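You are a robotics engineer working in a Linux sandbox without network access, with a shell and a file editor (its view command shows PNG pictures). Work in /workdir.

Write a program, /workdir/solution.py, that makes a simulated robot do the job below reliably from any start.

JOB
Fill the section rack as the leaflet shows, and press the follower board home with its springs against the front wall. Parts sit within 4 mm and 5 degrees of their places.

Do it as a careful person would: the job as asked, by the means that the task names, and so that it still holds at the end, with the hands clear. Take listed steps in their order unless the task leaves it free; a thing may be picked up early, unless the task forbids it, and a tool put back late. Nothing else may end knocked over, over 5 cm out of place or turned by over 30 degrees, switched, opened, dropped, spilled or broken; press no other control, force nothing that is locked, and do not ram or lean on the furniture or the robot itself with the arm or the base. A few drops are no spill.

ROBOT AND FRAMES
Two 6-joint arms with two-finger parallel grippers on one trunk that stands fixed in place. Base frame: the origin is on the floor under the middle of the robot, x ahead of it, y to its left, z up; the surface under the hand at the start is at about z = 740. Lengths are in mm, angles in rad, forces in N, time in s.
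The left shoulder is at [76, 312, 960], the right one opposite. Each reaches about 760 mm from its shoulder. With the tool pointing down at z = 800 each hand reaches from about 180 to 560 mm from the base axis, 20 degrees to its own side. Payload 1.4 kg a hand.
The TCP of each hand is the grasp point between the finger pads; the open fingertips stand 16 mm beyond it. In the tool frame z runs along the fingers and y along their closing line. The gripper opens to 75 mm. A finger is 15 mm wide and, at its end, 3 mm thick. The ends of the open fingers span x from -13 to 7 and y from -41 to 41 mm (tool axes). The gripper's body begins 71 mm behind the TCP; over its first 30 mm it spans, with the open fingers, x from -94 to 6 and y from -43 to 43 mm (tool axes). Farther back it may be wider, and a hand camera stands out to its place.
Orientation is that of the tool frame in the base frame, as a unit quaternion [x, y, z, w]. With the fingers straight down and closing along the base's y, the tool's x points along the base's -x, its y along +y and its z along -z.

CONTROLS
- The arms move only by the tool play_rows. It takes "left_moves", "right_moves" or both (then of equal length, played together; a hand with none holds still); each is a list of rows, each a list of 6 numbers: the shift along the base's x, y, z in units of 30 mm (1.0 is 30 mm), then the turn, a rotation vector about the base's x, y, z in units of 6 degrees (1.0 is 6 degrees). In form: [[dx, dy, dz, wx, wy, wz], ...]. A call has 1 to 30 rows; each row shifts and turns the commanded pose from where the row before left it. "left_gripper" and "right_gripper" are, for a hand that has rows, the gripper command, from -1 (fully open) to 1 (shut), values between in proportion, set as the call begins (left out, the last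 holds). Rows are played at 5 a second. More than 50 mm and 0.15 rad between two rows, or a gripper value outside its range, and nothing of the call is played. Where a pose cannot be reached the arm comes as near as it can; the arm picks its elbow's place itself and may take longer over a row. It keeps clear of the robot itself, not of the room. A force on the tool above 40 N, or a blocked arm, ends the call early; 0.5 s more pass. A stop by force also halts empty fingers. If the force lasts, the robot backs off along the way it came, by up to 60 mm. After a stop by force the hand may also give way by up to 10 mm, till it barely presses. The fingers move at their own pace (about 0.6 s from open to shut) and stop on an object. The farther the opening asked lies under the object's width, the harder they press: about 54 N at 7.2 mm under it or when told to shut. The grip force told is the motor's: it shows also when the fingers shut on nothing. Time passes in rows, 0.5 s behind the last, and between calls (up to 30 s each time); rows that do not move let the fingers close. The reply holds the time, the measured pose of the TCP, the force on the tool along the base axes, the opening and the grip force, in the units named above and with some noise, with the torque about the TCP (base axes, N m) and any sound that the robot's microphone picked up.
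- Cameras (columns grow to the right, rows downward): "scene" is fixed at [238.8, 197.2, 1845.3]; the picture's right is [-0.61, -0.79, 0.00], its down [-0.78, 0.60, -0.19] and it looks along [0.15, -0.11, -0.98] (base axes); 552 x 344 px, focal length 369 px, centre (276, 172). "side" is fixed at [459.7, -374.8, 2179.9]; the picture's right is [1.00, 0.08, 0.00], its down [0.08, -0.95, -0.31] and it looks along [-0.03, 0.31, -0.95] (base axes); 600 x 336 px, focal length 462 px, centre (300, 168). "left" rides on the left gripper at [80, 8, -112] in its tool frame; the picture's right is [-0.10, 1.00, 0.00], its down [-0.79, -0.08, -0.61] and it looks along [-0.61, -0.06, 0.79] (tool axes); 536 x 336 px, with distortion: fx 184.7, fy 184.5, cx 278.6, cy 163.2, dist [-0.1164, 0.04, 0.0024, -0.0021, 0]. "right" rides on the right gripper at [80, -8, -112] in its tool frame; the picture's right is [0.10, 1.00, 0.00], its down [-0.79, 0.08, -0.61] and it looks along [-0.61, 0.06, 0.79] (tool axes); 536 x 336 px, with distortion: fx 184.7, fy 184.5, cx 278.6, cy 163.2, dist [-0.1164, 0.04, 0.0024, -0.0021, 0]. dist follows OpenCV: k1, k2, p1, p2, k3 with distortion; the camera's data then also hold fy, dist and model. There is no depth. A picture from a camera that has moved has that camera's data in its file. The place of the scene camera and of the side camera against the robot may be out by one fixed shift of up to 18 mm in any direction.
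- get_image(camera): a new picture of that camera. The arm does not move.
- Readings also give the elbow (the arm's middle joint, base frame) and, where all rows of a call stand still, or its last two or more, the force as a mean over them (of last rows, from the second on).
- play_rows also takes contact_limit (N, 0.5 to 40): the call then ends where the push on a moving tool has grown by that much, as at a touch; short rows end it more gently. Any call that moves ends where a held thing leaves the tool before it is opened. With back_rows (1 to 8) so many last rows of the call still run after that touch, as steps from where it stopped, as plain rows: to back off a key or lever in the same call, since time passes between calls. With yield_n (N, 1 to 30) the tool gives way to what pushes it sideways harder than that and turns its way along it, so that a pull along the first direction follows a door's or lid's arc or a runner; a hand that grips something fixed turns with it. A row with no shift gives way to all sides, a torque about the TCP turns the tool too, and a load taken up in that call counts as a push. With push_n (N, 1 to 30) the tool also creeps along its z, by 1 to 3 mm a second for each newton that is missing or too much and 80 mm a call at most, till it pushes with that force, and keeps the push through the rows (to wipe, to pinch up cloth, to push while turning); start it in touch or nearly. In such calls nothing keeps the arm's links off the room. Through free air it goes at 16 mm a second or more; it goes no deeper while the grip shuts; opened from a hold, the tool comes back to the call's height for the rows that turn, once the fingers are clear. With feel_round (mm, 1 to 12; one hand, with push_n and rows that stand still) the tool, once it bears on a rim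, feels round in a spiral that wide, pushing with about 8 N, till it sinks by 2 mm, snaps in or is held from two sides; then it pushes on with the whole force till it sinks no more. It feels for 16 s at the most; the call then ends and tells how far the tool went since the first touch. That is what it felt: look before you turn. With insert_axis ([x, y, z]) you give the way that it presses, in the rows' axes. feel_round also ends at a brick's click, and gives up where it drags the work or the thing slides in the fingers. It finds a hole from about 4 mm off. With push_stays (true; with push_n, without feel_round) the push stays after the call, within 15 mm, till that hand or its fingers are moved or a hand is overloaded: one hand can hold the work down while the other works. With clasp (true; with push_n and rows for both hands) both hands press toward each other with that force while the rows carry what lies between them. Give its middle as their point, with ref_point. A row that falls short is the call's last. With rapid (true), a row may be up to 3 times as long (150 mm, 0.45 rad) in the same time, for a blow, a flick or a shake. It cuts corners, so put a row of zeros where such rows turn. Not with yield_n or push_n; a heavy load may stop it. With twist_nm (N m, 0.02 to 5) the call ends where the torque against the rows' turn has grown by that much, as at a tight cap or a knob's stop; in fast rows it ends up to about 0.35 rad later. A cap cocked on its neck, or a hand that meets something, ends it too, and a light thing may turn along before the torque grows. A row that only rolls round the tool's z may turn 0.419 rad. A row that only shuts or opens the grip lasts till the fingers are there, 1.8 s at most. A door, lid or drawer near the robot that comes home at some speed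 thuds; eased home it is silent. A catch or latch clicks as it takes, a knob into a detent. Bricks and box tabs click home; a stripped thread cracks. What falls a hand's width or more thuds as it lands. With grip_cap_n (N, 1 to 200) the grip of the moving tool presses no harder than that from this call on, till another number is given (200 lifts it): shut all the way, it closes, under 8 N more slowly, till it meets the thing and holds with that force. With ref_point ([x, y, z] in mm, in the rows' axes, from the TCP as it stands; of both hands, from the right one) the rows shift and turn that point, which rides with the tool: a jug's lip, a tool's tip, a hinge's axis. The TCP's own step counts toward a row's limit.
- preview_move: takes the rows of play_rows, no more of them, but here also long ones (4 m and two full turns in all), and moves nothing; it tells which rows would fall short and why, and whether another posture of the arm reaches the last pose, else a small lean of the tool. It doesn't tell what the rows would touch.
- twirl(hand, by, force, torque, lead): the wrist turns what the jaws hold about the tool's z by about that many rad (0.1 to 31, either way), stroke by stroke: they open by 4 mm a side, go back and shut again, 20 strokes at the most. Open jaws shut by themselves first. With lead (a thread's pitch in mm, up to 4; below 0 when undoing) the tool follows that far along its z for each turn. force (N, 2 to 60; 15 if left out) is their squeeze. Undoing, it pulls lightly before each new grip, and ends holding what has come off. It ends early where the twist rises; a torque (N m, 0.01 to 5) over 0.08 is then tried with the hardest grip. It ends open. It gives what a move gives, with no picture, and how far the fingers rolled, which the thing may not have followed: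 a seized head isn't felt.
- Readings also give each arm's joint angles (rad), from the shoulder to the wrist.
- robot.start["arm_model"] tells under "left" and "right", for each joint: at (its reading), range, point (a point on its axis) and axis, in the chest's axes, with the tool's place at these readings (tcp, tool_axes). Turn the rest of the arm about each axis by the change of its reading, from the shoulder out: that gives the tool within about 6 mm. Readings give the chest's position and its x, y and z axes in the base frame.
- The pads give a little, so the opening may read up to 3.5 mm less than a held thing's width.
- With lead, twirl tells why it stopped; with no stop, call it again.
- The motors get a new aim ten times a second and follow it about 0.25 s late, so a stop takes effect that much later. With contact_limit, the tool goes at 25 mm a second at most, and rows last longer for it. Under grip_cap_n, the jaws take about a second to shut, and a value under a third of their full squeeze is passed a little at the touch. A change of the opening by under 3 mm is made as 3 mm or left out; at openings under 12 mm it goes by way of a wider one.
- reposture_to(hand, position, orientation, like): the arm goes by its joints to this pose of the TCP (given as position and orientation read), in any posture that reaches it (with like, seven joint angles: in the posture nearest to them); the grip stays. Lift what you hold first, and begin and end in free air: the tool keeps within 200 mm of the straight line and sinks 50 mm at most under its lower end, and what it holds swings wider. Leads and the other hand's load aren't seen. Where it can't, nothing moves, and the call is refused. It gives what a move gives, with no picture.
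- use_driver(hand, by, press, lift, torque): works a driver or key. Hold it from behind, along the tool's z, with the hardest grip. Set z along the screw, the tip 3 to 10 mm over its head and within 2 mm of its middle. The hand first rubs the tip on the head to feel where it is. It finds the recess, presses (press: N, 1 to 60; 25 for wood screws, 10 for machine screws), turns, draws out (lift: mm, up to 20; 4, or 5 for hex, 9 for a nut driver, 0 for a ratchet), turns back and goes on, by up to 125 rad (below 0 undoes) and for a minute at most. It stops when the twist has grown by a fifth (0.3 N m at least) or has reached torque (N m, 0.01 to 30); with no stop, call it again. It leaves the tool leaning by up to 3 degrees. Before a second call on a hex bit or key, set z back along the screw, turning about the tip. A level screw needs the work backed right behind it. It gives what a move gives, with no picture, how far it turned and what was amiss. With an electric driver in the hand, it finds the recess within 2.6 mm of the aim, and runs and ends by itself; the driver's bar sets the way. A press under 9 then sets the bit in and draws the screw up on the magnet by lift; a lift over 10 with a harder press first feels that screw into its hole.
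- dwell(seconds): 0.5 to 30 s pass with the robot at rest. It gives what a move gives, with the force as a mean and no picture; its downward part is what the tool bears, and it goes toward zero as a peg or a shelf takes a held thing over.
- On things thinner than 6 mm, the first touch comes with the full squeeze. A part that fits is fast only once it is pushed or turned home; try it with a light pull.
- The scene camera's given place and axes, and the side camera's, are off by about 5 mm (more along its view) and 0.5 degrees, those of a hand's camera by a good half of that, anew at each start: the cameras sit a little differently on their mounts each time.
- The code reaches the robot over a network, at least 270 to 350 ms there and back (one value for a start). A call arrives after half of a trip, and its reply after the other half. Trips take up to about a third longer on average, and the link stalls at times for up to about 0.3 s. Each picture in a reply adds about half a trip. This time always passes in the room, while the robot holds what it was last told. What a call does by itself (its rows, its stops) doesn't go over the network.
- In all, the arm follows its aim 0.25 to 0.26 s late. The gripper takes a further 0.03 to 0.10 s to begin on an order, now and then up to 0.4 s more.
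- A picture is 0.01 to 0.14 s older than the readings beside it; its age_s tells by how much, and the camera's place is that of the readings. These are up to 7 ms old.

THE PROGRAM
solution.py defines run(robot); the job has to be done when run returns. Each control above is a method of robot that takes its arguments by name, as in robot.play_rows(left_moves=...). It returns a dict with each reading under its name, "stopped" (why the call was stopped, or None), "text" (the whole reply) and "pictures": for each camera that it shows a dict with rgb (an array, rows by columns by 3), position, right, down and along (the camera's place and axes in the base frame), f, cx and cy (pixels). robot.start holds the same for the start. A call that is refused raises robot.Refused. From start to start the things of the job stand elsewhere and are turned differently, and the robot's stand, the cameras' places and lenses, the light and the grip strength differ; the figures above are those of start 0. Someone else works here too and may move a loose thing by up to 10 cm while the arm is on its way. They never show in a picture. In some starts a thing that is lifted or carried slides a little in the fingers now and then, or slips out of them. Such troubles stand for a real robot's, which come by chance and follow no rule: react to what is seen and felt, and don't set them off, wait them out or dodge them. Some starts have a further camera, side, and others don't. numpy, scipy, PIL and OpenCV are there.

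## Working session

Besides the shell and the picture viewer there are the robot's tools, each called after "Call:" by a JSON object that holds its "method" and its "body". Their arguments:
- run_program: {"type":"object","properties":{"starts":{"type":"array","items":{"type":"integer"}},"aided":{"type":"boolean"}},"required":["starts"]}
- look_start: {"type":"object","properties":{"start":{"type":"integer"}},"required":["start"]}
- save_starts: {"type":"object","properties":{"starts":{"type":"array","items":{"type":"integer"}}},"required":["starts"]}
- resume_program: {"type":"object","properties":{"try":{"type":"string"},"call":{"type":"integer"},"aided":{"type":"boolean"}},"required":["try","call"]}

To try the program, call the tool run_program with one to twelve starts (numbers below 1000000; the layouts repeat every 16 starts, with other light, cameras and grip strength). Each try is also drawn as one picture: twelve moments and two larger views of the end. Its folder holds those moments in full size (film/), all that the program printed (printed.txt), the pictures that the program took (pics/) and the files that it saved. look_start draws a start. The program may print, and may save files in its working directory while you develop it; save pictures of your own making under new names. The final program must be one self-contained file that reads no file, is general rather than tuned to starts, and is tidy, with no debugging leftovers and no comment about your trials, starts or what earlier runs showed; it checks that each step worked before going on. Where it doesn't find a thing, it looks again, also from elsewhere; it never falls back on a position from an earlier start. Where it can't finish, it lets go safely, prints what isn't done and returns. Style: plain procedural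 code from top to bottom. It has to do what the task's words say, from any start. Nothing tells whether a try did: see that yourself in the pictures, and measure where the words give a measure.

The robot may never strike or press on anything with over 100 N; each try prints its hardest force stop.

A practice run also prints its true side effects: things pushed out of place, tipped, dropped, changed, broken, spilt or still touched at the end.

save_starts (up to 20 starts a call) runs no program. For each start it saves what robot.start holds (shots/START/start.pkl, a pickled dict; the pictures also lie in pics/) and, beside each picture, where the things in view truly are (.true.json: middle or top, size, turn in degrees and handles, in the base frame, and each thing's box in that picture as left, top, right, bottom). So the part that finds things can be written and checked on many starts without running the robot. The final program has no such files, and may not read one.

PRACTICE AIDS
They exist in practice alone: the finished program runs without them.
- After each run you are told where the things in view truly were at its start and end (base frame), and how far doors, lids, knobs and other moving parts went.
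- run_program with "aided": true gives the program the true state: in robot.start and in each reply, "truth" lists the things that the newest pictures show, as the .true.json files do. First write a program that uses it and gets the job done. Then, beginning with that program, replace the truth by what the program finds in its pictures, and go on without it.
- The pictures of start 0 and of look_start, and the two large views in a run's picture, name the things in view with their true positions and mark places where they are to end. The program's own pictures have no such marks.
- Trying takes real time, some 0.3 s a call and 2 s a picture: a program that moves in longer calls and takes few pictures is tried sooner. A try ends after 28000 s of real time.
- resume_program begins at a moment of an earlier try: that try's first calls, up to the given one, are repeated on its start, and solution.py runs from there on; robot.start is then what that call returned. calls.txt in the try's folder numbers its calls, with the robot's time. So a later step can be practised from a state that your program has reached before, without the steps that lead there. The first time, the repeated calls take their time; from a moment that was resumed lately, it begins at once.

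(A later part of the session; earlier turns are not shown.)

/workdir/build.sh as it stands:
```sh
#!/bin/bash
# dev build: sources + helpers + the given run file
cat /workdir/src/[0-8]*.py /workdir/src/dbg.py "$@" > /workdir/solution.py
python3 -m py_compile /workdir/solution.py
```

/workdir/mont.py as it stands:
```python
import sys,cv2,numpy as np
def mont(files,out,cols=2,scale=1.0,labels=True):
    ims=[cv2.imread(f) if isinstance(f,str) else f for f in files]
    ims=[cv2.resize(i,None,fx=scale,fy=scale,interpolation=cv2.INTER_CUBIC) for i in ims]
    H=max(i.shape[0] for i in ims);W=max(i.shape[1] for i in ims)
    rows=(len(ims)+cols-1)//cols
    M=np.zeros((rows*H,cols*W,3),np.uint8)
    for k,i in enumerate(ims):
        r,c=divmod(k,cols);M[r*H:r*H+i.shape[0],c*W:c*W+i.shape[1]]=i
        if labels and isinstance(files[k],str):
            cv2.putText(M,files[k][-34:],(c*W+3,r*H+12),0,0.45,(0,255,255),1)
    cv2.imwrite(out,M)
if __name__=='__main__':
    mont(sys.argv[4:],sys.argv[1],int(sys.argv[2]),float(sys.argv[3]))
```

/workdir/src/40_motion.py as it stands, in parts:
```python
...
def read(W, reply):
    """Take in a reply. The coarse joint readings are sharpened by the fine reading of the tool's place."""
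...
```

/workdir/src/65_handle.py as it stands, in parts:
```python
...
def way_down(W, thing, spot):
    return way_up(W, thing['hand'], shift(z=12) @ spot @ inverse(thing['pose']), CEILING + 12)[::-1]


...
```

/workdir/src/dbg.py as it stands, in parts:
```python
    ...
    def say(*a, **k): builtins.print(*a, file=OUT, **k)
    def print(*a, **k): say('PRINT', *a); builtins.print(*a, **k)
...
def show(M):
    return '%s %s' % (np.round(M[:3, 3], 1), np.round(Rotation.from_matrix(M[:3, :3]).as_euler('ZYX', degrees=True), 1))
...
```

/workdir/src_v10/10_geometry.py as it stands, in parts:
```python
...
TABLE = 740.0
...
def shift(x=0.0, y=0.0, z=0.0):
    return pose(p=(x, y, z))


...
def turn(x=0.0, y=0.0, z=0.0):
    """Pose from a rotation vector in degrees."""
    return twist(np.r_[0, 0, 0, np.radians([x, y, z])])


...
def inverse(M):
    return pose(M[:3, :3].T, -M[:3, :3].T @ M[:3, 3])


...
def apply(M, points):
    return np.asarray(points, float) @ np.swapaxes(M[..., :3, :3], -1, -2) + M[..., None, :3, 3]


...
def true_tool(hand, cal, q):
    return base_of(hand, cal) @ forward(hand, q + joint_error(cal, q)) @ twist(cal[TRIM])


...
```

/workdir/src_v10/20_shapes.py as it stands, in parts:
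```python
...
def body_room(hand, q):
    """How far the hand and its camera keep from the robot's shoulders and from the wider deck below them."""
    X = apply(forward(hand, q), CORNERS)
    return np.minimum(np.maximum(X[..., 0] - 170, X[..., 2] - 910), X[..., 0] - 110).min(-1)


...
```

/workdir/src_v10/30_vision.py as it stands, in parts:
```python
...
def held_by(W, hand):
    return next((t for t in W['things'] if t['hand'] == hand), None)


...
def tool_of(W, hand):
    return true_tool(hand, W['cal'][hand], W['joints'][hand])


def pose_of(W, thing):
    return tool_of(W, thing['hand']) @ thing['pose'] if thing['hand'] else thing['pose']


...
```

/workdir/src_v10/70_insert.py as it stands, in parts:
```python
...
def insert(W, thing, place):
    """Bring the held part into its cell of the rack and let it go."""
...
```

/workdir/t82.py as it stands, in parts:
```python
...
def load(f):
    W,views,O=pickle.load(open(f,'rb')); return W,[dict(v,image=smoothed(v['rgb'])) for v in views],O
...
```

```bash
cd /workdir; grep -n "^-- \|STATE" runs/058_start196/out.txt | tail -22 | cut -c1-160; awk '/^-- section/{n++} n>=6' runs/058_start196/out.txt | cut -c1-230 | head -130
```

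```text
126:-- section 8 at [549. 344.] left cost 0.5 G [ -0.5  -0.2 103.9] [ -0.9  10.  174.9] -> [54. 37.] 180 t 1109.9
137:STATE s13 t 1194.9 calls 492
138:-- section 5 at [242. -97.] left cost 0.4 G [ -0.3   0.  105.5] [ -0.  15. 180.] -> [-54. -15.] 180 t 1203.2
152:STATE s14 t 1309.5 calls 539
153:-- section 4 at [ 351. -111.] left cost 0.5 G [  7.2   0.  105.5] [ -0.  15. 180.] -> [ 54. -15.] 180 t 1317.9
164:STATE s15 t 1401.8 calls 578
165:-- section 2 at [451. -78.] right cost 0.5 G [  0.3   0.  105.5] [180.  15. 180.] -> [ 54. -66.] 180 t 1411.2
176:-- section 2 at [302.  74.] left cost 10.0 G [  0.    0.  114.5] [ -0.   0. 180.] -> [0. 0.] 0 t 1501.4
182:STATE s16 t 1537.6 calls 635
186:STATE s17 t 1650.3 calls 680
188:-- section 2 at [302.  74.] left cost 10.2 G [ -1.4   0.  114.4] [ -0. -10. 180.] -> [0. 0.] 0 t 1681.4
194:STATE s18 t 1709.4 calls 700
198:STATE s19 t 1823.0 calls 745
200:-- section 2 at [302.  74.] left cost 10.0 G [  0.    0.  114.5] [ -0.   0. 180.] -> [0. 0.] 0 t 1852.6
206:STATE s20 t 1891.2 calls 770
210:STATE s21 t 2003.2 calls 815
212:-- section 2 at [302.  74.] left cost 10.0 G [  0.    0.  114.5] [ -0.   0. 180.] -> [0. 0.] 0 t 2031.8
217:STATE s22 t 2071.1 calls 840
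221:STATE s23 t 2183.8 calls 885
223:-- section 2 at [302.  74.] left cost 10.0 G [  0.    0.  114.5] [ -0.   0. 180.] -> [0. 0.] 0 t 2212.4
229:STATE s24 t 2239.6 calls 905
230:STATE s25 t 2255.0 calls 910
-- section 5 at [242. -97.] left cost 0.4 G [ -0.3   0.  105.5] [ -0.  15. 180.] -> [-54. -15.] 180 t 1203.2
   76 grab      86 c [ 223.3 -148.3   54.1] z 0.1..0.2 rot [ -0.   -0.  -30.4] T [ 221.4 -149.9   54. ] tilt 0 foot 0 R 386 125 -89
      grip 37.0
   77 lift      92 c [ 221.7 -149.7   77.4] z 22.8..24.0 rot [ -0.9  -0.  -31. ] T [ 219.4 -150.9   77. ] tilt 1 foot 23 R 386 125 -89
   78 insert    80/72 c [-57.8 -15.6 190.3] z 131.3..141.8 rot [-0.3 -5.5 -1. ] T [-58.3 -14.  190. ] tilt 5 foot 132 R 386 125 -89
   79 line_up   80/70 c [-56.8 -14.4 179.6] z 120.4..131.3 rot [ 0.5 -5.6  0.2] T [-57.2 -13.  180. ] tilt 5 foot 121 R 386 125 -89
      lined     c [-55.  -15.8 179.3] z 120.5..130.5 rot [ 0.4 -5.1 -0. ] q3 93
   80 enter_rim 80/66 c [-55.  -15.2 158.9] z 104.4..105.5 rot [ 0.4 -0.4 -0.2] T [-55.3 -14.  159. ] tilt 0 foot 105 R 386 125 -89
   81 enter_sec 80/71 c [-53.  -12.6 165. ] z 108.2..113.9 rot [ 2.4 -1.9  0.3] T [-54.2 -11.1 166. ] tilt 3 foot 110 R 386 125 -89
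      lined     c [-56.1 -15.7 180.9] z 121.9..132.3 rot [ 1.5 -4.9  0.1] q3 93
   82 enter_rim 80/71 c [-54.9 -15.7 159.8] z 105.6..106.1 rot [ 0.1 -0.2 -0. ] T [-55.3 -15.  160. ] tilt 0 foot 106 R 386 125 -89
   83 enter_sec 80/68 c [-53.2 -16.4 132.6] z 76.0..81.2 rot [ 0.6 -2.5 -0.1] T [-53.3 -15.1 133. ] tilt 2 foot 76 R 386 125 -89
      let go c [-53.7 -15.7  68.9] z 14.7..15.2 rot [-0.4  0.  -0. ] open 49
   84 seat_part 79/85 c [-54.3 -14.9  59. ] z 4.6..5.3 rot [ 0.1 -0.4 -0.1] T [-54.3 -14.1  60. ] tilt 0 foot 6 R 386 125 -89
STATE s14 t 1309.5 calls 539
-- section 4 at [ 351. -111.] left cost 0.5 G [  7.2   0.  105.5] [ -0.  15. 180.] -> [ 54. -15.] 180 t 1317.9
   85 grab      82 c [237.2 -39.7  53.8] z -0.3..-0.1 rot [-0.2 -0.1 17. ] T [236.3 -41.1  54. ] tilt 0 foot 0 R 386 125 -89
      grip 37.0
   86 lift      87 c [235.2 -41.3  79.1] z 24.1..26.0 rot [-1.  -0.7 17. ] T [234.3 -42.1  80. ] tilt 1 foot 25 R 386 125 -89
   87 insert    79/64 c [ 50.3 -13.2 194.6] z 136.0..145.7 rot [-0.1 -5.1 -0. ] T [ 49.8 -12.9 195. ] tilt 4 foot 137 R 386 125 -89
   88 line_up   78/72 c [ 52.4 -15.5 179. ] z 120.1..130.4 rot [ 0.3 -5.4  0.2] T [ 51.7 -14.9 180. ] tilt 5 foot 121 R 386 125 -89
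      lined     c [ 53.5 -15.7 181.5] z 122.1..133.5 rot [ 0.6 -5.8 -0.3] q3 81
   89 enter_rim 78/77 c [ 52.7 -18.1 157.7] z 103.5..103.9 rot [-0.1 -0.2 -0.1] T [ 52.7 -18.9 158. ] tilt 1 foot 104 R 386 125 -89
   90 enter_sec 78/69 c [ 54.9 -15.9 136.3] z 81.9..82.7 rot [ 0.4  0.2 -0.1] T [ 54.7 -16.  137. ] tilt 1 foot 82 R 386 125 -89
      let go c [ 55.4 -16.1  70.2] z 16.2..16.3 rot [-0.  -0.1 -0.1] open 49
   91 seat_part 77/81/84 c [-55.5 -15.7  58.7] z 4.2..5.2 rot [-0.2 -0.4  0.1] T [-55.3 -14.   60. ] tilt 0 foot 6 R 386 125 -89
STATE s15 t 1401.8 calls 578
-- section 2 at [451. -78.] right cost 0.5 G [  0.3   0.  105.5] [180.  15. 180.] -> [ 54. -66.] 180 t 1411.2
   92 grab      78 c [203.5  60.2  53.7] z -0.4..-0.2 rot [ 0.2  0.  -0.7] T [205.1  58.4  54. ] tilt 0 foot 0 R 386 125 -89
      grip 36.7
   93 lift      70 c [204.4  59.6  77.3] z 22.6..23.9 rot [ 0.4 -0.5 -0.9] T [205.   57.4  78. ] tilt 0 foot 24 R 386 125 -89
   94 insert    78/72 c [ 63.  -69.8 195.4] z 136.8..146.4 rot [-0.3  5.   0.3] T [ 60.8 -70.1 195. ] tilt 5 foot 136 R 386 125 -89
   95 line_up   77/78 c [ 56.8 -69.3 179.3] z 120.5..130.6 rot [0.3 5.2 0. ] T [ 54.8 -69.  179. ] tilt 5 foot 120 R 386 125 -89
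      lined     c [ 55.6 -70.4 179.7] z 120.7..131.2 rot [0.1 5.5 0.5] q3 66
   96 enter_rim 77/75 c [ 56.4 -71.3 161.1] z 106.9..107.4 rot [ 0.3 -0.2  0.1] T [ 54.8 -71.  161. ] tilt 1 foot 107 R 386 125 -89
   97 enter_sec 77/65 c [ 54.1 -65.3 145.4] z 91.0..91.8 rot [ 0.9 -0.  -0.6] T [ 51.9 -65.9 146. ] tilt 1 foot 91 R 386 125 -89
      let go c [ 54.1 -64.9  76. ] z 21.7..22.3 rot [ 0.  -0.3  0. ] open 49
   98 seat_part 74/76 c [ 52.9 -88.8  60. ] z 5.8..6.1 rot [-0.2  0.1  0.7] T [ 52.5 -88.9  60. ] tilt 0 foot 6 R 386 125 -89
-- section 2 at [302.  74.] left cost 10.0 G [  0.    0.  114.5] [ -0.   0. 180.] -> [0. 0.] 0 t 1501.4
   99 grab      84 c [ 53.2 -88.8  59.6] z 5.5..5.7 rot [-0.1  0.1  0.4] T [ 52.5 -88.9  60. ] tilt 0 foot 6 R 386 125 -89
  !! play_rows stopped in row 7 (left hand): the force on the tool passed its limit at 40 N (the readings are from after the stop); the commanded pose is now the measured one ["left joints allow a turn about the tool's z of: [1.22
TROUBLE the left arm stopped short: stopped in row 7 (left hand): the force on the tool passed its limit at 40 N (the readings are from after the stop); the commanded pose is now the measured one in run>work>fill_rack>seat_parts>g
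      grip 45.1
PRINT Taking a fresh look, since the left arm stopped short: stopped in row 7 (left hand): the force on the tool passed its limit at 40 N (the readings are from after the stop); the commanded pose is now the measured one.
STATE s16 t 1537.6 calls 635
stock 18 views rac(390,126,-90) sec(542,-92,76) fol(426,-210,179)
   l dq [ 0.3  0.3 -0.5 -3.2 -0.7  0.3] sag [ 0.5 -0.   0.3] base [-9.4  5.3 -0.5  0.  -0.  -0. ] mount [-0.8 -0.9 -5.9] [-0.2 -0.  -0.6]
   r dq [-0.5  0.7  0.4  2.1 -0.4  0.3] sag [0.5 0.2 0. ] base [11.5  1.  -1.  -0.  -0.  -0. ] mount [-0.4  1.7 -0.9] [ 0.1 -0.1  0. ]
STATE s17 t 1650.3 calls 680
  100 seat_part 74/85 c [ 52.5 -89.1  59.7] z 5.6..5.8 rot [-0.2  0.   0.4] T [ 52.5 -88.9  60. ] tilt 0 foot 6 R 386 125 -89
-- section 2 at [302.  74.] left cost 10.2 G [ -1.4   0.  114.4] [ -0. -10. 180.] -> [0. 0.] 0 t 1681.4
  101 grab      85 c [ 53.1 -89.2  59.6] z 5.4..5.7 rot [-0.2  0.1  0.4] T [ 52.5 -88.9  60. ] tilt 0 foot 6 R 386 125 -89
  !! play_rows stopped in row 7 (left hand): the force on the tool passed its limit at 40 N (the readings are from after the stop); the commanded pose is now the measured one ["left joints allow a turn about the tool's z of: [1.39
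TROUBLE the left arm stopped short: stopped in row 7 (left hand): the force on the tool passed its limit at 40 N (the readings are from after the stop); the commanded pose is now the measured one in run>work>fill_rack>check_parts>
      grip 45.1
PRINT Taking a fresh look, since the left arm stopped short: stopped in row 7 (left hand): the force on the tool passed its limit at 40 N (the readings are from after the stop); the commanded pose is now the measured one.
STATE s18 t 1709.4 calls 700
stock 18 views rac(390,126,-90) sec(542,-92,76) fol(426,-210,179)
   l dq [ 0.3  0.3 -0.5 -3.2 -0.7  0.3] sag [0.5 0.  0.3] base [-9.4  5.3 -0.4  0.  -0.  -0. ] mount [-0.8 -0.9 -5.9] [-0.2 -0.  -0.6]
   r dq [-0.5  0.7  0.4  2.2 -0.3  0.3] sag [ 0.5  0.3 -0. ] base [11.7  0.9 -1.2 -0.  -0.  -0. ] mount [-0.4  1.8 -0.9] [ 0.2 -0.1  0. ]
STATE s19 t 1823.0 calls 745
  102 seat_part 76/85 c [ 52.5 -88.9  59.6] z 5.4..5.7 rot [-0.2  0.1  0.4] T [ 52.5 -88.9  60. ] tilt 0 foot 6 R 386 125 -89
-- section 2 at [302.  74.] left cost 10.0 G [  0.    0.  114.5] [ -0.   0. 180.] -> [0. 0.] 0 t 1852.6
  103 grab      84 c [ 53.3 -88.7  59.5] z 5.3..5.6 rot [-0.2  0.1  0.5] T [ 52.5 -88.9  60. ] tilt 0 foot 6 R 386 125 -89
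  !! play_rows stopped in row 7 (left hand): the force on the tool passed its limit at 40 N (the readings are from after the stop); the commanded pose is now the measured one ["left joints allow a turn about the tool's z of: [1.22
TROUBLE the left arm stopped short: stopped in row 7 (left hand): the force on the tool passed its limit at 40 N (the readings are from after the stop); the commanded pose is now the measured one in run>work>fill_rack>check_parts>
      grip 45.1
PRINT Taking a fresh look, since the left arm stopped short: stopped in row 7 (left hand): the force on the tool passed its limit at 40 N (the readings are from after the stop); the commanded pose is now the measured one.
STATE s20 t 1891.2 calls 770
stock 18 views rac(390,127,-90) sec(541,-92,77) fol(426,-210,179)
   l dq [ 0.3  0.3 -0.4 -3.2 -0.7  0.3] sag [0.5 0.1 0.3] base [-9.3  5.3 -0.1  0.  -0.  -0. ] mount [-0.8 -0.9 -5.8] [-0.2 -0.  -0.6]
   r dq [-0.5  0.7  0.2  2.3 -0.3  0.3] sag [ 0.5  0.5 -0.1] base [11.7  0.8 -1.5 -0.  -0.  -0. ] mount [-0.3  2.  -0.9] [ 0.1 -0.   0. ]
STATE s21 t 2003.2 calls 815
  104 seat_part 75/86 c [ 52.9 -89.   59.5] z 5.4..5.7 rot [-0.2  0.1  0.2] T [ 52.5 -88.9  60. ] tilt 0 foot 6 R 386 125 -89
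-- section 2 at [302.  74.] left cost 10.0 G [  0.    0.  114.5] [ -0.   0. 180.] -> [0. 0.] 0 t 2031.8
  105 grab      85 c [ 53.3 -88.8  59.5] z 5.3..5.6 rot [-0.2  0.1  0.1] T [ 52.5 -88.9  60. ] tilt 0 foot 6 R 386 125 -89
TROUBLE the left hand does not come to its goal in run>work>fill_rack>check_parts>seat_parts>grab>settle
      grip 45.1
PRINT Taking a fresh look, since the left hand does not come to its goal.
STATE s22 t 2071.1 calls 840
stock 18 views rac(390,126,-90) sec(541,-92,77) fol(426,-210,179)
   l dq [ 0.3  0.2 -0.4 -3.3 -0.7  0.3] sag [0.5 0.1 0.2] base [-9.3  5.4 -0.1  0.  -0.  -0. ] mount [-0.8 -0.8 -5.8] [-0.2 -0.  -0.6]
   r dq [-0.5  0.7  0.2  2.4 -0.4  0.3] sag [ 0.5  0.7 -0.1] base [11.6  0.8 -1.7 -0.  -0.  -0. ] mount [-0.3  2.2 -0.9] [ 0.2 -0.   0. ]
STATE s23 t 2183.8 calls 885
  106 seat_part 76/86 c [ 52.8 -88.9  59.5] z 5.4..5.6 rot [-0.2  0.   0.3] T [ 52.5 -88.9  60. ] tilt 0 foot 6 R 386 125 -89
-- section 2 at [302.  74.] left cost 10.0 G [  0.    0.  114.5] [ -0.   0. 180.] -> [0. 0.] 0 t 2212.4
  107 grab      87 c [ 53.2 -88.8  59.4] z 5.3..5.5 rot [-0.2  0.   0.2] T [ 52.5 -88.9  60. ] tilt 0 foot 6 R 386 125 -89
  !! play_rows stopped in row 7 (left hand): the force on the tool passed its limit at 40 N (the readings are from after the stop); the commanded pose is now the measured one ["left joints allow a turn about the tool's z of: [1.22
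TROUBLE the left arm stopped short: stopped in row 7 (left hand): the force on the tool passed its limit at 40 N (the readings are from after the stop); the commanded pose is now the measured one in run>work>fill_rack>check_parts>
      grip 45.1
PRINT Taking a fresh look, since the left arm stopped short: stopped in row 7 (left hand): the force on the tool passed its limit at 40 N (the readings are from after the stop); the commanded pose is now the measured one.
STATE s24 t 2239.6 calls 905
STATE s25 t 2255.0 calls 910
PRINT Not done, since the left arm stopped short: stopped in row 7 (left hand): the force on the tool passed its limit at 40 N (the readings are from after the stop); the commanded pose is now the measured one. Still to go in: sec
VERDICT [356.3   0.   89. ] [1, 1, 2, 1, 0, 1, 1, 1, 1, 52, 23, 356]
```

```bash
cd /workdir; awk '$2>1465 && $2<1505' runs/058_start196/calls.txt; sed -n 1,20p runs/058_start187/out.txt | cut -c1-420
```

```text
607 1465.4 s get_image
608 1470.6 s play_rows
609 1470.9 s get_image
610 1471.5 s get_image
611 1476.6 s play_rows
612 1479.1 s play_rows
613 1481.0 s play_rows
614 1483.0 s play_rows
615 1487.1 s play_rows
616 1487.5 s get_image
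617 1488.0 s get_image
618 1499.3 s play_rows
619 1501.4 s play_rows
STATE s1 t 0.0 calls 0
stock 18 views rac(449,86,-88) sec(344,292,93) sec(440,326,93) sec(212,-6,89) sec(344,-115,98) sec(242,199,105) sec(440,-160,121) sec(539,317,57) sec(592,-126,4) fol(420,-257,180) sep(422,426,0) sep(424,462,0) sep(420,494,0)
   l dq [ 0.8  0.8 -0.1 -0.4  3.  -6.4] sag [ 0.4 -0.1  0.1] base [-4.5 -3.5  1.1 -0.  -0.  -0. ] mount [ 2.8  3.2 -0.8] [ 0.6  0.1 -0. ]
   r dq [0.5 0.4 0.7 3.3 1.7 0.1] sag [ 0.5 -0.1  0.2] base [11.6  4.2 -0.8  0.  -0.   0. ] mount [ 0.3  0.4 -7. ] [-0.2 -0.2 -0.2]
STATE s2 t 106.2 calls 44
-- section 5 at [242. 199.] left cost 0.5 G [  0.    0.  105.5] [ -0.   0. 180.] -> [246. 276.] 90 t 143.7
    1 grab      90 c [-119.3 -205.    53.9] z -0.2..-0.1 rot [ 0.  -0.  13.9] T [-121.2 -203.9   54. ] tilt 0 foot 0 R 453 82 -88
      grip 37.2
    2 lift      93 c [-118.8 -205.6   77.4] z 23.0..23.9 rot [-0.3 -0.4 13.7] T [-121.2 -203.9   78. ] tilt 0 foot 24 R 453 82 -88
    3 set_down  86 c [-195.6 -202.1  184. ] z 129.4..130.5 rot [-0.6  0.3 -1.2] T [-197.1 -200.2  184. ] tilt 1 foot 129 R 453 82 -88
  !! play_rows stopped in row 13 (left hand): the force on the tool passed its limit at 40 N (the readings are from after the stop); the commanded pose is now the measured one ["left joints allow a turn about the tool's z of: [0.873, -3.491]", 'stops so far: 1, the hardest at 40 N', 'stopped in row 13 (left hand): the force on the tool passed its limit at 40 N (the readings are from after the stop); the commanded pos
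TROUBLE the left arm stopped short: stopped in row 13 (left hand): the force on the tool passed its limit at 40 N (the readings are from after the stop); the commanded pose is now the measured one in run>work>bring_rack_near>move>set_down>follow>play
PRINT Taking a fresh look, since the left arm stopped short: stopped in row 13 (left hand): the force on the tool passed its limit at 40 N (the readings are from after the stop); the commanded pose is now the measured one.
STATE s3 t 173.6 calls 59
stock 18 views rac(448,85,-88) sec(344,292,93) sec(344,-115,98) sec(440,326,94) sec(440,-160,121) sec(212,-5,89) sec(238,288,93) sec(592,-126,4) sec(539,317,57) fol(420,-257,180) sep(422,426,0) sep(426,462,0) sep(420,494,0)
   l dq [ 0.8  0.8 -0.2 -0.3  3.  -6.3] sag [ 0.3 -0.3  0.1] base [-4.6 -3.2 -0.1 -0.  -0.  -0. ] mount [ 3.4  3.8 -0.9] [ 0.6 -0.   0.1]
   r dq [0.5 0.3 0.9 3.3 1.7 0.2] sag [0.5 0.1 0.2] base [11.7  4.7 -0.9  0.  -0.   0. ] mount [ 0.   0.7 -7. ] [-0.2 -0.2 -0.2]
STATE s4 t 287.1 calls 105
-- rack 0 at [448.  85.] left cost 6.6 G [   0.  -119.5  114. ] [180.   0. 180.] -> [388.  85.] -88 t 313.6
    4 grab      80 [450.1  85.1 740.1] [-88.7  -0.   -0.1] T [ 0.  0. 58.] tilt 0 foot 0 R 453 82 -88
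```

View /workdir/runs/058_start196/ov_098.jpg

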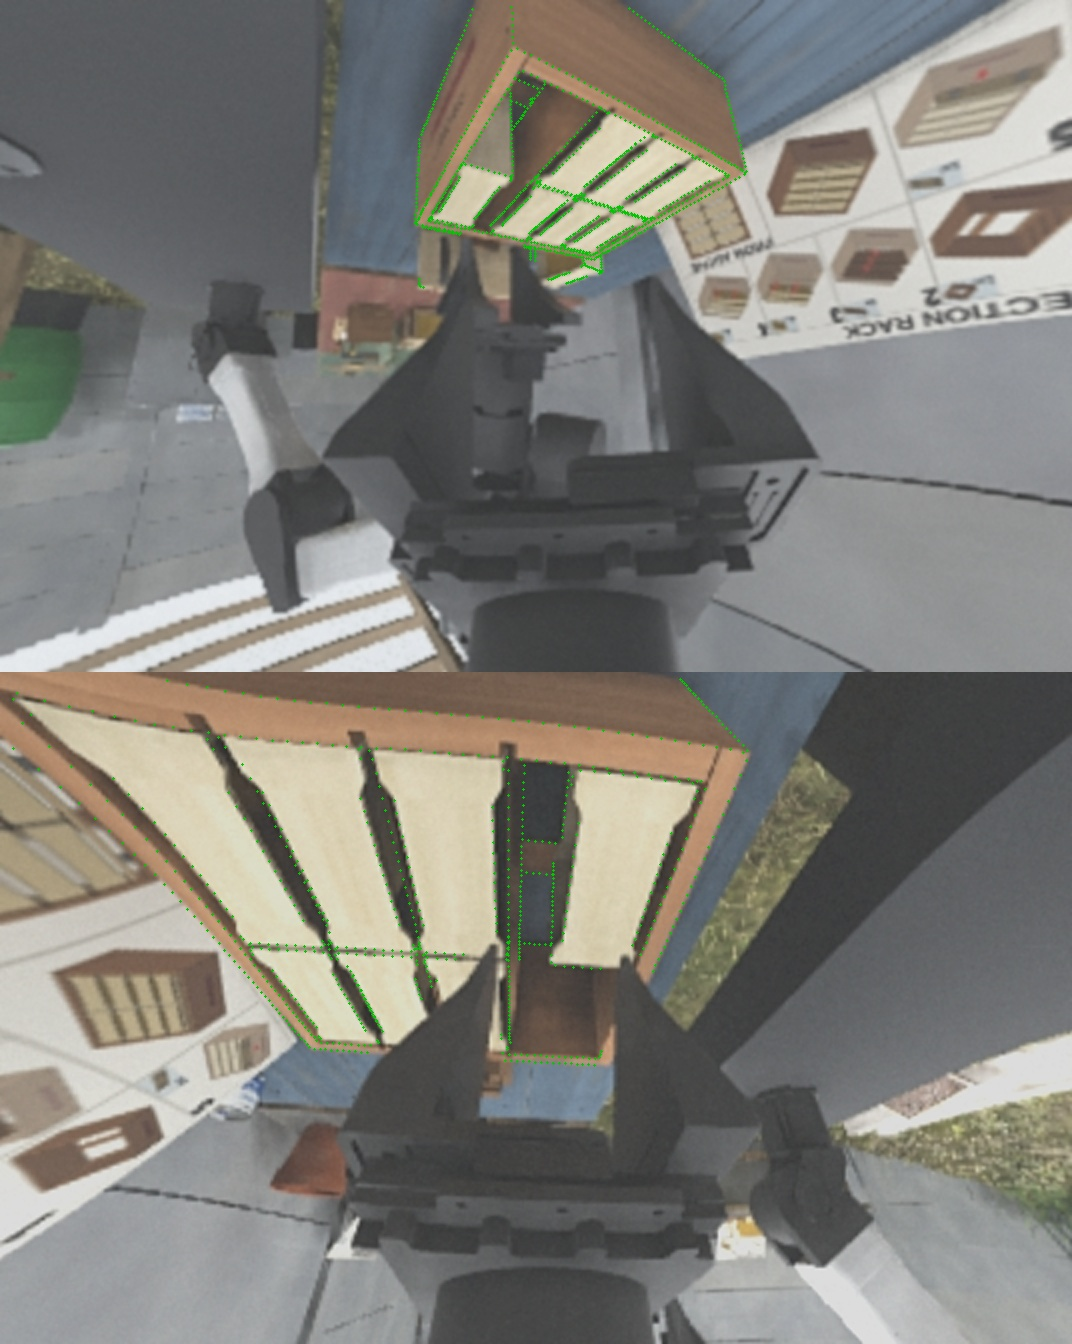

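```bash
cd /workdir; cat > ex/r10.py <<'EOF'

def tell(robot, tag):
    r = robot.get_image(camera='right'); T = r['truth']
    R = [x for x in T if x['name'] == 'section rack'][0]; B = inverse(shift(*R['centre'][:2], TABLE) @ turn(z=R['yaw']))
    S = [(apply(B, [x['centre']])[0].round(1), x['tilt'], x['foot_top_z']) for x in T if x['name'] == 'comb section']
    say(tag, [s for s in S if s[0][1] < -45 and abs(s[0][0]) < 100], {k: r.get(k) for k in ('right_position', 'right_gripper_width', 'right_wrist_force')})
    return r
def run(robot):
    tell(robot, 'held')
    r = robot.play_rows(right_moves=[[0] * 6] * 5, right_gripper=1 - 48.8 / 37.5)
    say(r['text'][:900])
    tell(robot, 'open')
EOF
./build.sh ex/r10.py && echo built
```

```text
built
```

Call:
{"method": "resume_program", "body": {"try": "058_start196", "call": 613, "aided": true}}

```text
start 196: the program ran to its end; ended at 1484 s after 3 calls; force stops 0; side effects: sr sec3 is still touched; picture: runs/059_start196/film.png
truly, at the start (base frame, mm): section rack middle [440.0, 129.0, 798.0], turned -89.0 degrees; separator middle [425.0, 539.0, 792.0], turned 0.0 degrees; separator middle [425.0, 506.0, 792.0], turned 0.0 degrees; separator middle [425.0, 471.0, 792.0], turned 0.0 degrees; comb section middle [542.0, 344.0, 794.0], turned 153.0 degrees; comb section middle [539.0, -92.0, 794.0], turned -103.0 degrees; comb section middle [429.0, 326.0, 794.0], turned -104.0 degrees; comb section middle [448.0, -79.0, 794.0], turned -90.0 degrees; comb section middle [346.0, 341.0, 794.0], turned -82.0 degrees; comb section middle [349.0, -112.0, 794.0], turned 108.0 degrees; comb section middle [240.0, 387.0, 794.0], turned -97.0 degrees; comb section middle [240.0,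 -99.0, 794.0], turned -120.0 degrees; sprung follower board middle [425.0, -204.0, 802.0], turned -180.0 degrees; leaflet middle [735.0, 229.0, 873.0], turned -96.0 degrees
truly, at the end (base frame, mm): section rack middle [386.0, 125.0, 798.0], turned -89.0 degrees; separator middle [398.0, 126.0, 800.0], turned -89.0 degrees; separator middle [346.0, 126.0, 800.0], turned -89.0 degrees; separator middle [449.0, 125.0, 800.0], turned -89.0 degrees; comb section middle [423.0, 71.0, 800.0], turned 91.0 degrees; comb section middle [539.0, -92.0, 794.0], turned -103.0 degrees; comb section middle [474.0, 181.0, 800.0], turned 91.0 degrees; comb section middle [307.0, 70.0, 803.0], turned -88.0 degrees; comb section middle [475.0, 72.0, 800.0], turned 91.0 degrees; comb section middle [372.0, 70.0, 800.0], turned 90.0 degrees; comb section middle [423.0, 180.0, 800.0], turned 91.0 degrees; comb section middle [371.0, 180.0, 800.0], turned -90.0 degrees; sprung follower board middle [425.0, -204.0, 802.0], turned -180.0 degrees; leaflet middle [735.0, 229.0, 873.0], turned -96.0 degrees
```

```bash
cd /workdir; d=$(ls -d runs/* | tail -1); echo $d; cat $d/out.txt | cut -c1-400; ls $d/pics | tail
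```

```text
runs/059_start196
held [(array([ 50.9, -65.9,  76. ]), 1, [761.0, 871.0])] {'right_position': None, 'right_gripper_width': None, 'right_wrist_force': None}
t: 1483.6
left_position: [262.2, 272.0, 1021.8]
left_orientation: [0.413, 0.851, -0.162, 0.282]
left_wrist_force: [-0.2, -0.5, 0.4]
left_mean force: [0.04, 0.04, -0.18]
left_wrist_torque: [0.01, -0.02, -0.01]
left_gripper_width: 75.1
left_grasp_force: 0.0
left_joint angles: [-0.175, -0.469, 0.0, 2.061, 1.241, 0.977, -0.983]
left_elbow: [-38.0, 283.0, 1195.1]
right_position: [318.4, 84.5, 872.6]
right_orientation: [0.705, -0.692, -0.11, -0.112]
right_wrist_force: [1.4, 1.7, 0.1]
right_mean force: [1.02, 1.56, 0.28]
right_wrist_torque: [-0.06, 0.04, 0.02]
right_gripper_width: 48.9
right_grasp_force: 0.1
right_joint angles: [0.969, 0.689, 0.0, 1.314, 0.876, 1.395, -0.597]
right_elbow: [165.9, -145.0, 1163.9]
right joints allow a turn about the tool's z of: [2.793, -1.396]
chest position: [0.0, -0.1, 960.1]
chest axes: [[1.0, 0.0, 0.0], [0.0, 1.0, 0.0], [0.0, 0.0, 1.0]]
open [(array([ 53.6, -79.9,  63. ]), 10, [746.0, 860.0])] {'right_position': None, 'right_gripper_width': None, 'right_wrist_force': None}
673_right.json
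673_right.png
676_right.json
676_right.png
```

```bash
cd /workdir; cat > t90.py <<'EOF'
import glob, re, numpy as np
rows = []
num = lambda s: np.array(s.split(), float)
for f in sorted(glob.glob('runs/0[3-5]*/out.txt')):
    L = open(f, errors='ignore').read().split('\n'); head = None
    for i, l in enumerate(L):
        if l.startswith('-- '): head = l
        m = re.match(r'\s+let go c \[(.*?)\] z ([-\d.]+)\.\.([-\d.]+) rot \[(.*?)\] open (\d+)', l)
        if m and head and head.startswith('-- section'):
            c = num(m[1])
            if abs(c[0]) < 70 and -75 < c[1] < -55:
                n = re.match(r'\s+\d+ seat_part \S+ c \[(.*?)\] z .*? rot \[(.*?)\] T \[(.*?)\]', L[i + 1])
                if n and abs(num(n[1])[0] - c[0]) < 20:
                    g = re.search(r'G \[(.*?)\] \[(.*?)\]', head)
                    rows.append((f[5:17], '-> [0. 0.]' in head, c[1], float(m[2]), num(m[4])[0], int(m[5]), num(n[1])[1], num(n[3])[1], num(g[2])[1], (num(g[2])[2] + 360) % 360 - 180))
print(len(rows))
A = np.array([r[1:] for r in rows], float)
for name, sel in (('all', A[:, 0] == 0), ('regrasp', A[:, 0] == 1), ('h<10', (A[:, 0] == 0) & (A[:, 2] < 10)), ('10-17', (A[:, 0] == 0) & (A[:, 2] >= 10) & (A[:, 2] < 17)), ('17+', (A[:, 0] == 0) & (A[:, 2] >= 17)), ('open43', A[:, 4] == 43), ('open46', A[:, 4] == 46), ('open49', A[:, 4] == 49)):
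    y = A[sel, 6] + 65.8
    if len(y): print(name, len(y), 'pcts', np.percentile(y, [0, 2, 5, 10, 50, 90, 100]).round(1), 'n<-3.3', (y < -3.3).sum())
for r in rows:
    if r[7] + 65.8 < -2.8: print(r[0], np.round(r[1:], 1))
EOF
python3 t90.py
```

```text
130
all 112 pcts [-23.1 -20.1  -7.6  -2.2  -0.2   0.8   1.5] n<-3.3 8
regrasp 18 pcts [-4.4 -3.9 -3.2 -2.3 -0.4  0.7  0.8] n<-3.3 1
h<10 24 pcts [-2.2 -1.9 -1.4 -0.8 -0.2  0.9  1.2] n<-3.3 0
10-17 33 pcts [-9.6 -4.9 -1.8 -1.3 -0.2  0.8  1.5] n<-3.3 1
17+ 55 pcts [-23.1 -22.4 -16.4  -5.8  -0.2   0.8   0.9] n<-3.3 7
open43 7 pcts [-21.8 -20.3 -18.1 -14.5  -0.9   0.1   0.7] n<-3.3 2
open46 3 pcts [-22.4 -21.6 -20.3 -18.2  -1.3   0.4   0.8] n<-3.3 1
open49 120 pcts [-23.1  -9.7  -3.1  -2.1  -0.2   0.8   1.5] n<-3.3 6
041_start120 [  1.  -66.3  12.2   0.   49.  -68.9 -68.8   0.    0. ]
049_start131 [  0.  -66.2  17.4  -0.2  43.  -88.3 -87.6   5.   -5. ]
050_start146 [  0.  -65.9  11.4  -0.2  43.  -74.8 -75.4  29.5  11.5]
050_start151 [  0.  -66.6  20.5  -0.1  46.  -84.4 -88.2   4.9  10. ]
050_start151 [  1.  -68.    8.   -0.4  49.  -69.9 -70.2   0.    0. ]
050_start154 [  0.  -66.3  19.7   0.2  49.  -70.6 -71.7  10.    5.1]
051_start156 [  0.  -65.3  25.4   0.   49.  -71.3 -71.5   4.8 -18.1]
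058_start170 [  0.  -66.7  18.3  -0.4  43.  -68.7 -68.8   5.   -5. ]
058_start188 [  0.  -64.9  26.5  -0.1  49.  -77.5 -77.8   4.8 -18.1]
058_start190 [  0.  -66.2  19.2   0.   49.  -80.1 -79.9   5.    0. ]
058_start196 [  0.  -64.9  21.7   0.   49.  -88.8 -88.9  15.    0. ]
```

```bash
cd /workdir; sed -n 44,64p runs/058_start187/calls.txt; ls runs/058_start187/film; python3 - <<'EOF'
import os; os.environ['OFFLINE']='1'
import sys; sys.path.insert(0,'/workdir')
from core import *
import pickle
W = pickle.load(open('runs/058_start187/s3.pkl','rb'))
print(np.degrees(W['joints']['left']).round(1), W['opening'], show(tool_of(W,'left')))
for t in W['things']: print(t['kind'], t['hand'], show(pose_of(W,t)))
L = pickle.load(open('runs/058_start187/look_003.pkl','rb')); B = L['before']
print(np.degrees(B['joints']['left']).round(1), show(tool_of(B,'left')), np.degrees(B['lead']['left']).round(2))
t = held_by(B,'left')
for q in way_down(B, t, shift(246,276,TABLE)@turn(z=90)): print(np.degrees(q).round(1), show(true_tool('left',B['cal']['left'],q)), body_room('left', q).round())
EOF
```

```text
44 106.2 s play_rows
45 141.9 s play_rows
46 143.7 s play_rows
47 149.5 s play_rows
48 151.5 s play_rows
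49 151.8 s get_image
50 153.9 s play_rows
51 155.7 s play_rows
52 157.7 s play_rows
53 159.7 s play_rows
54 161.7 s play_rows
55 162.0 s get_image
56 168.5 s play_rows
57 168.8 s get_image
58 169.2 s get_image
59 173.6 s play_rows
60 175.8 s play_rows
61 182.6 s play_rows
62 184.4 s play_rows
63 185.4 s reposture_to
64 191.2 s play_rows
00_0s.png
01_44s.png
02_106s.png
03_195s.png
04_282s.png
05_414s.png
06_632s.png
07_882s.png
08_1085s.png
09_1270s.png
10_1566s.png
11_1671s.png
[ 18.2  -9.7 141.2  49.3  87.7 -64.7] {'left': 27.3, 'right': 75.0} [242.1 278.  862.8] [  89.9   -0.7 -179.6]
rack None [449.6  85.7 740. ] [-88.6   0.   -0. ]
section None [343.4 292.6 740. ] [93.4  0.  -0. ]
section None [439.6 326.1 740. ] [93.5  0.  -0. ]
section None [211.5  -5.3 740. ] [89.5  0.   0. ]
section None [ 344.2 -115.1  740.1] [98.1  0.  -0. ]
section left [240.4 279.2 756.1] [90.2 -0.5  0.7]
section None [ 439.7 -160.1  740. ] [121.2   0.   -0. ]
section None [539.3 317.6 740. ] [57.4 -0.  -0. ]
section None [ 591.4 -125.8  739.9] [ 4.3 -0.   0. ]
follower None [ 420.1 -257.   748. ] [179.8   0.    0. ]
separator None [422. 426. 748.] [0. 0. 0.]
separator None [424. 462. 748.] [0. 0. 0.]
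separator None [420. 494. 748.] [0. 0. 0.]
[ 18.5 -15.7 118.9  77.6  87.5 -64.4] [243.7 275.5 977. ] [  90.    -0.4 -179.7] [[ 0.01  0.05  0.   -0.32 -0.05  0.07]
 [-0.15  0.03 -0.17  0.    0.12 -0.28]]
[ 18.3 -16.  118.6  77.3  87.5 -64.8] [246.4 275.5 978.8] [ 89.8  -0.2 179.5] 51.0
[ 18.3 -15.9 121.3  74.6  87.5 -64.8] [246.4 275.5 966.8] [ 89.8  -0.2 179.5] 40.0
[ 18.3 -15.8 123.9  71.8  87.5 -64.8] [246.4 275.5 954.8] [ 89.8  -0.2 179.5] 40.0
[ 18.3 -15.5 126.5  69.   87.5 -64.8] [246.4 275.5 942.8] [ 89.8  -0.2 179.5] 40.0
[ 18.3 -15.1 128.9  66.1  87.5 -64.8] [246.4 275.5 930.8] [ 89.8  -0.2 179.5] 40.0
[ 18.3 -14.5 131.3  63.2  87.5 -64.8] [246.4 275.5 918.8] [ 89.8  -0.2 179.5] 34.0
[ 18.3 -13.8 133.5  60.2  87.5 -64.8] [246.4 275.5 906.8] [ 89.8  -0.2 179.5] 34.0
[ 18.3 -12.9 135.7  57.1  87.5 -64.8] [246.4 275.5 894.8] [ 89.8  -0.2 179.5] 34.0
[ 18.3 -11.8 137.8  53.9  87.5 -64.8] [246.4 275.5 882.8] [ 89.8  -0.2 179.5] 34.0
[ 18.3 -10.5 139.8  50.7  87.5 -64.8] [246.4 275.5 870.8] [ 89.8  -0.2 179.5] 34.0
[ 18.3  -9.  141.6  47.3  87.5 -64.8] [246.4 275.5 858.8] [ 89.8  -0.2 179.5] 33.0
```

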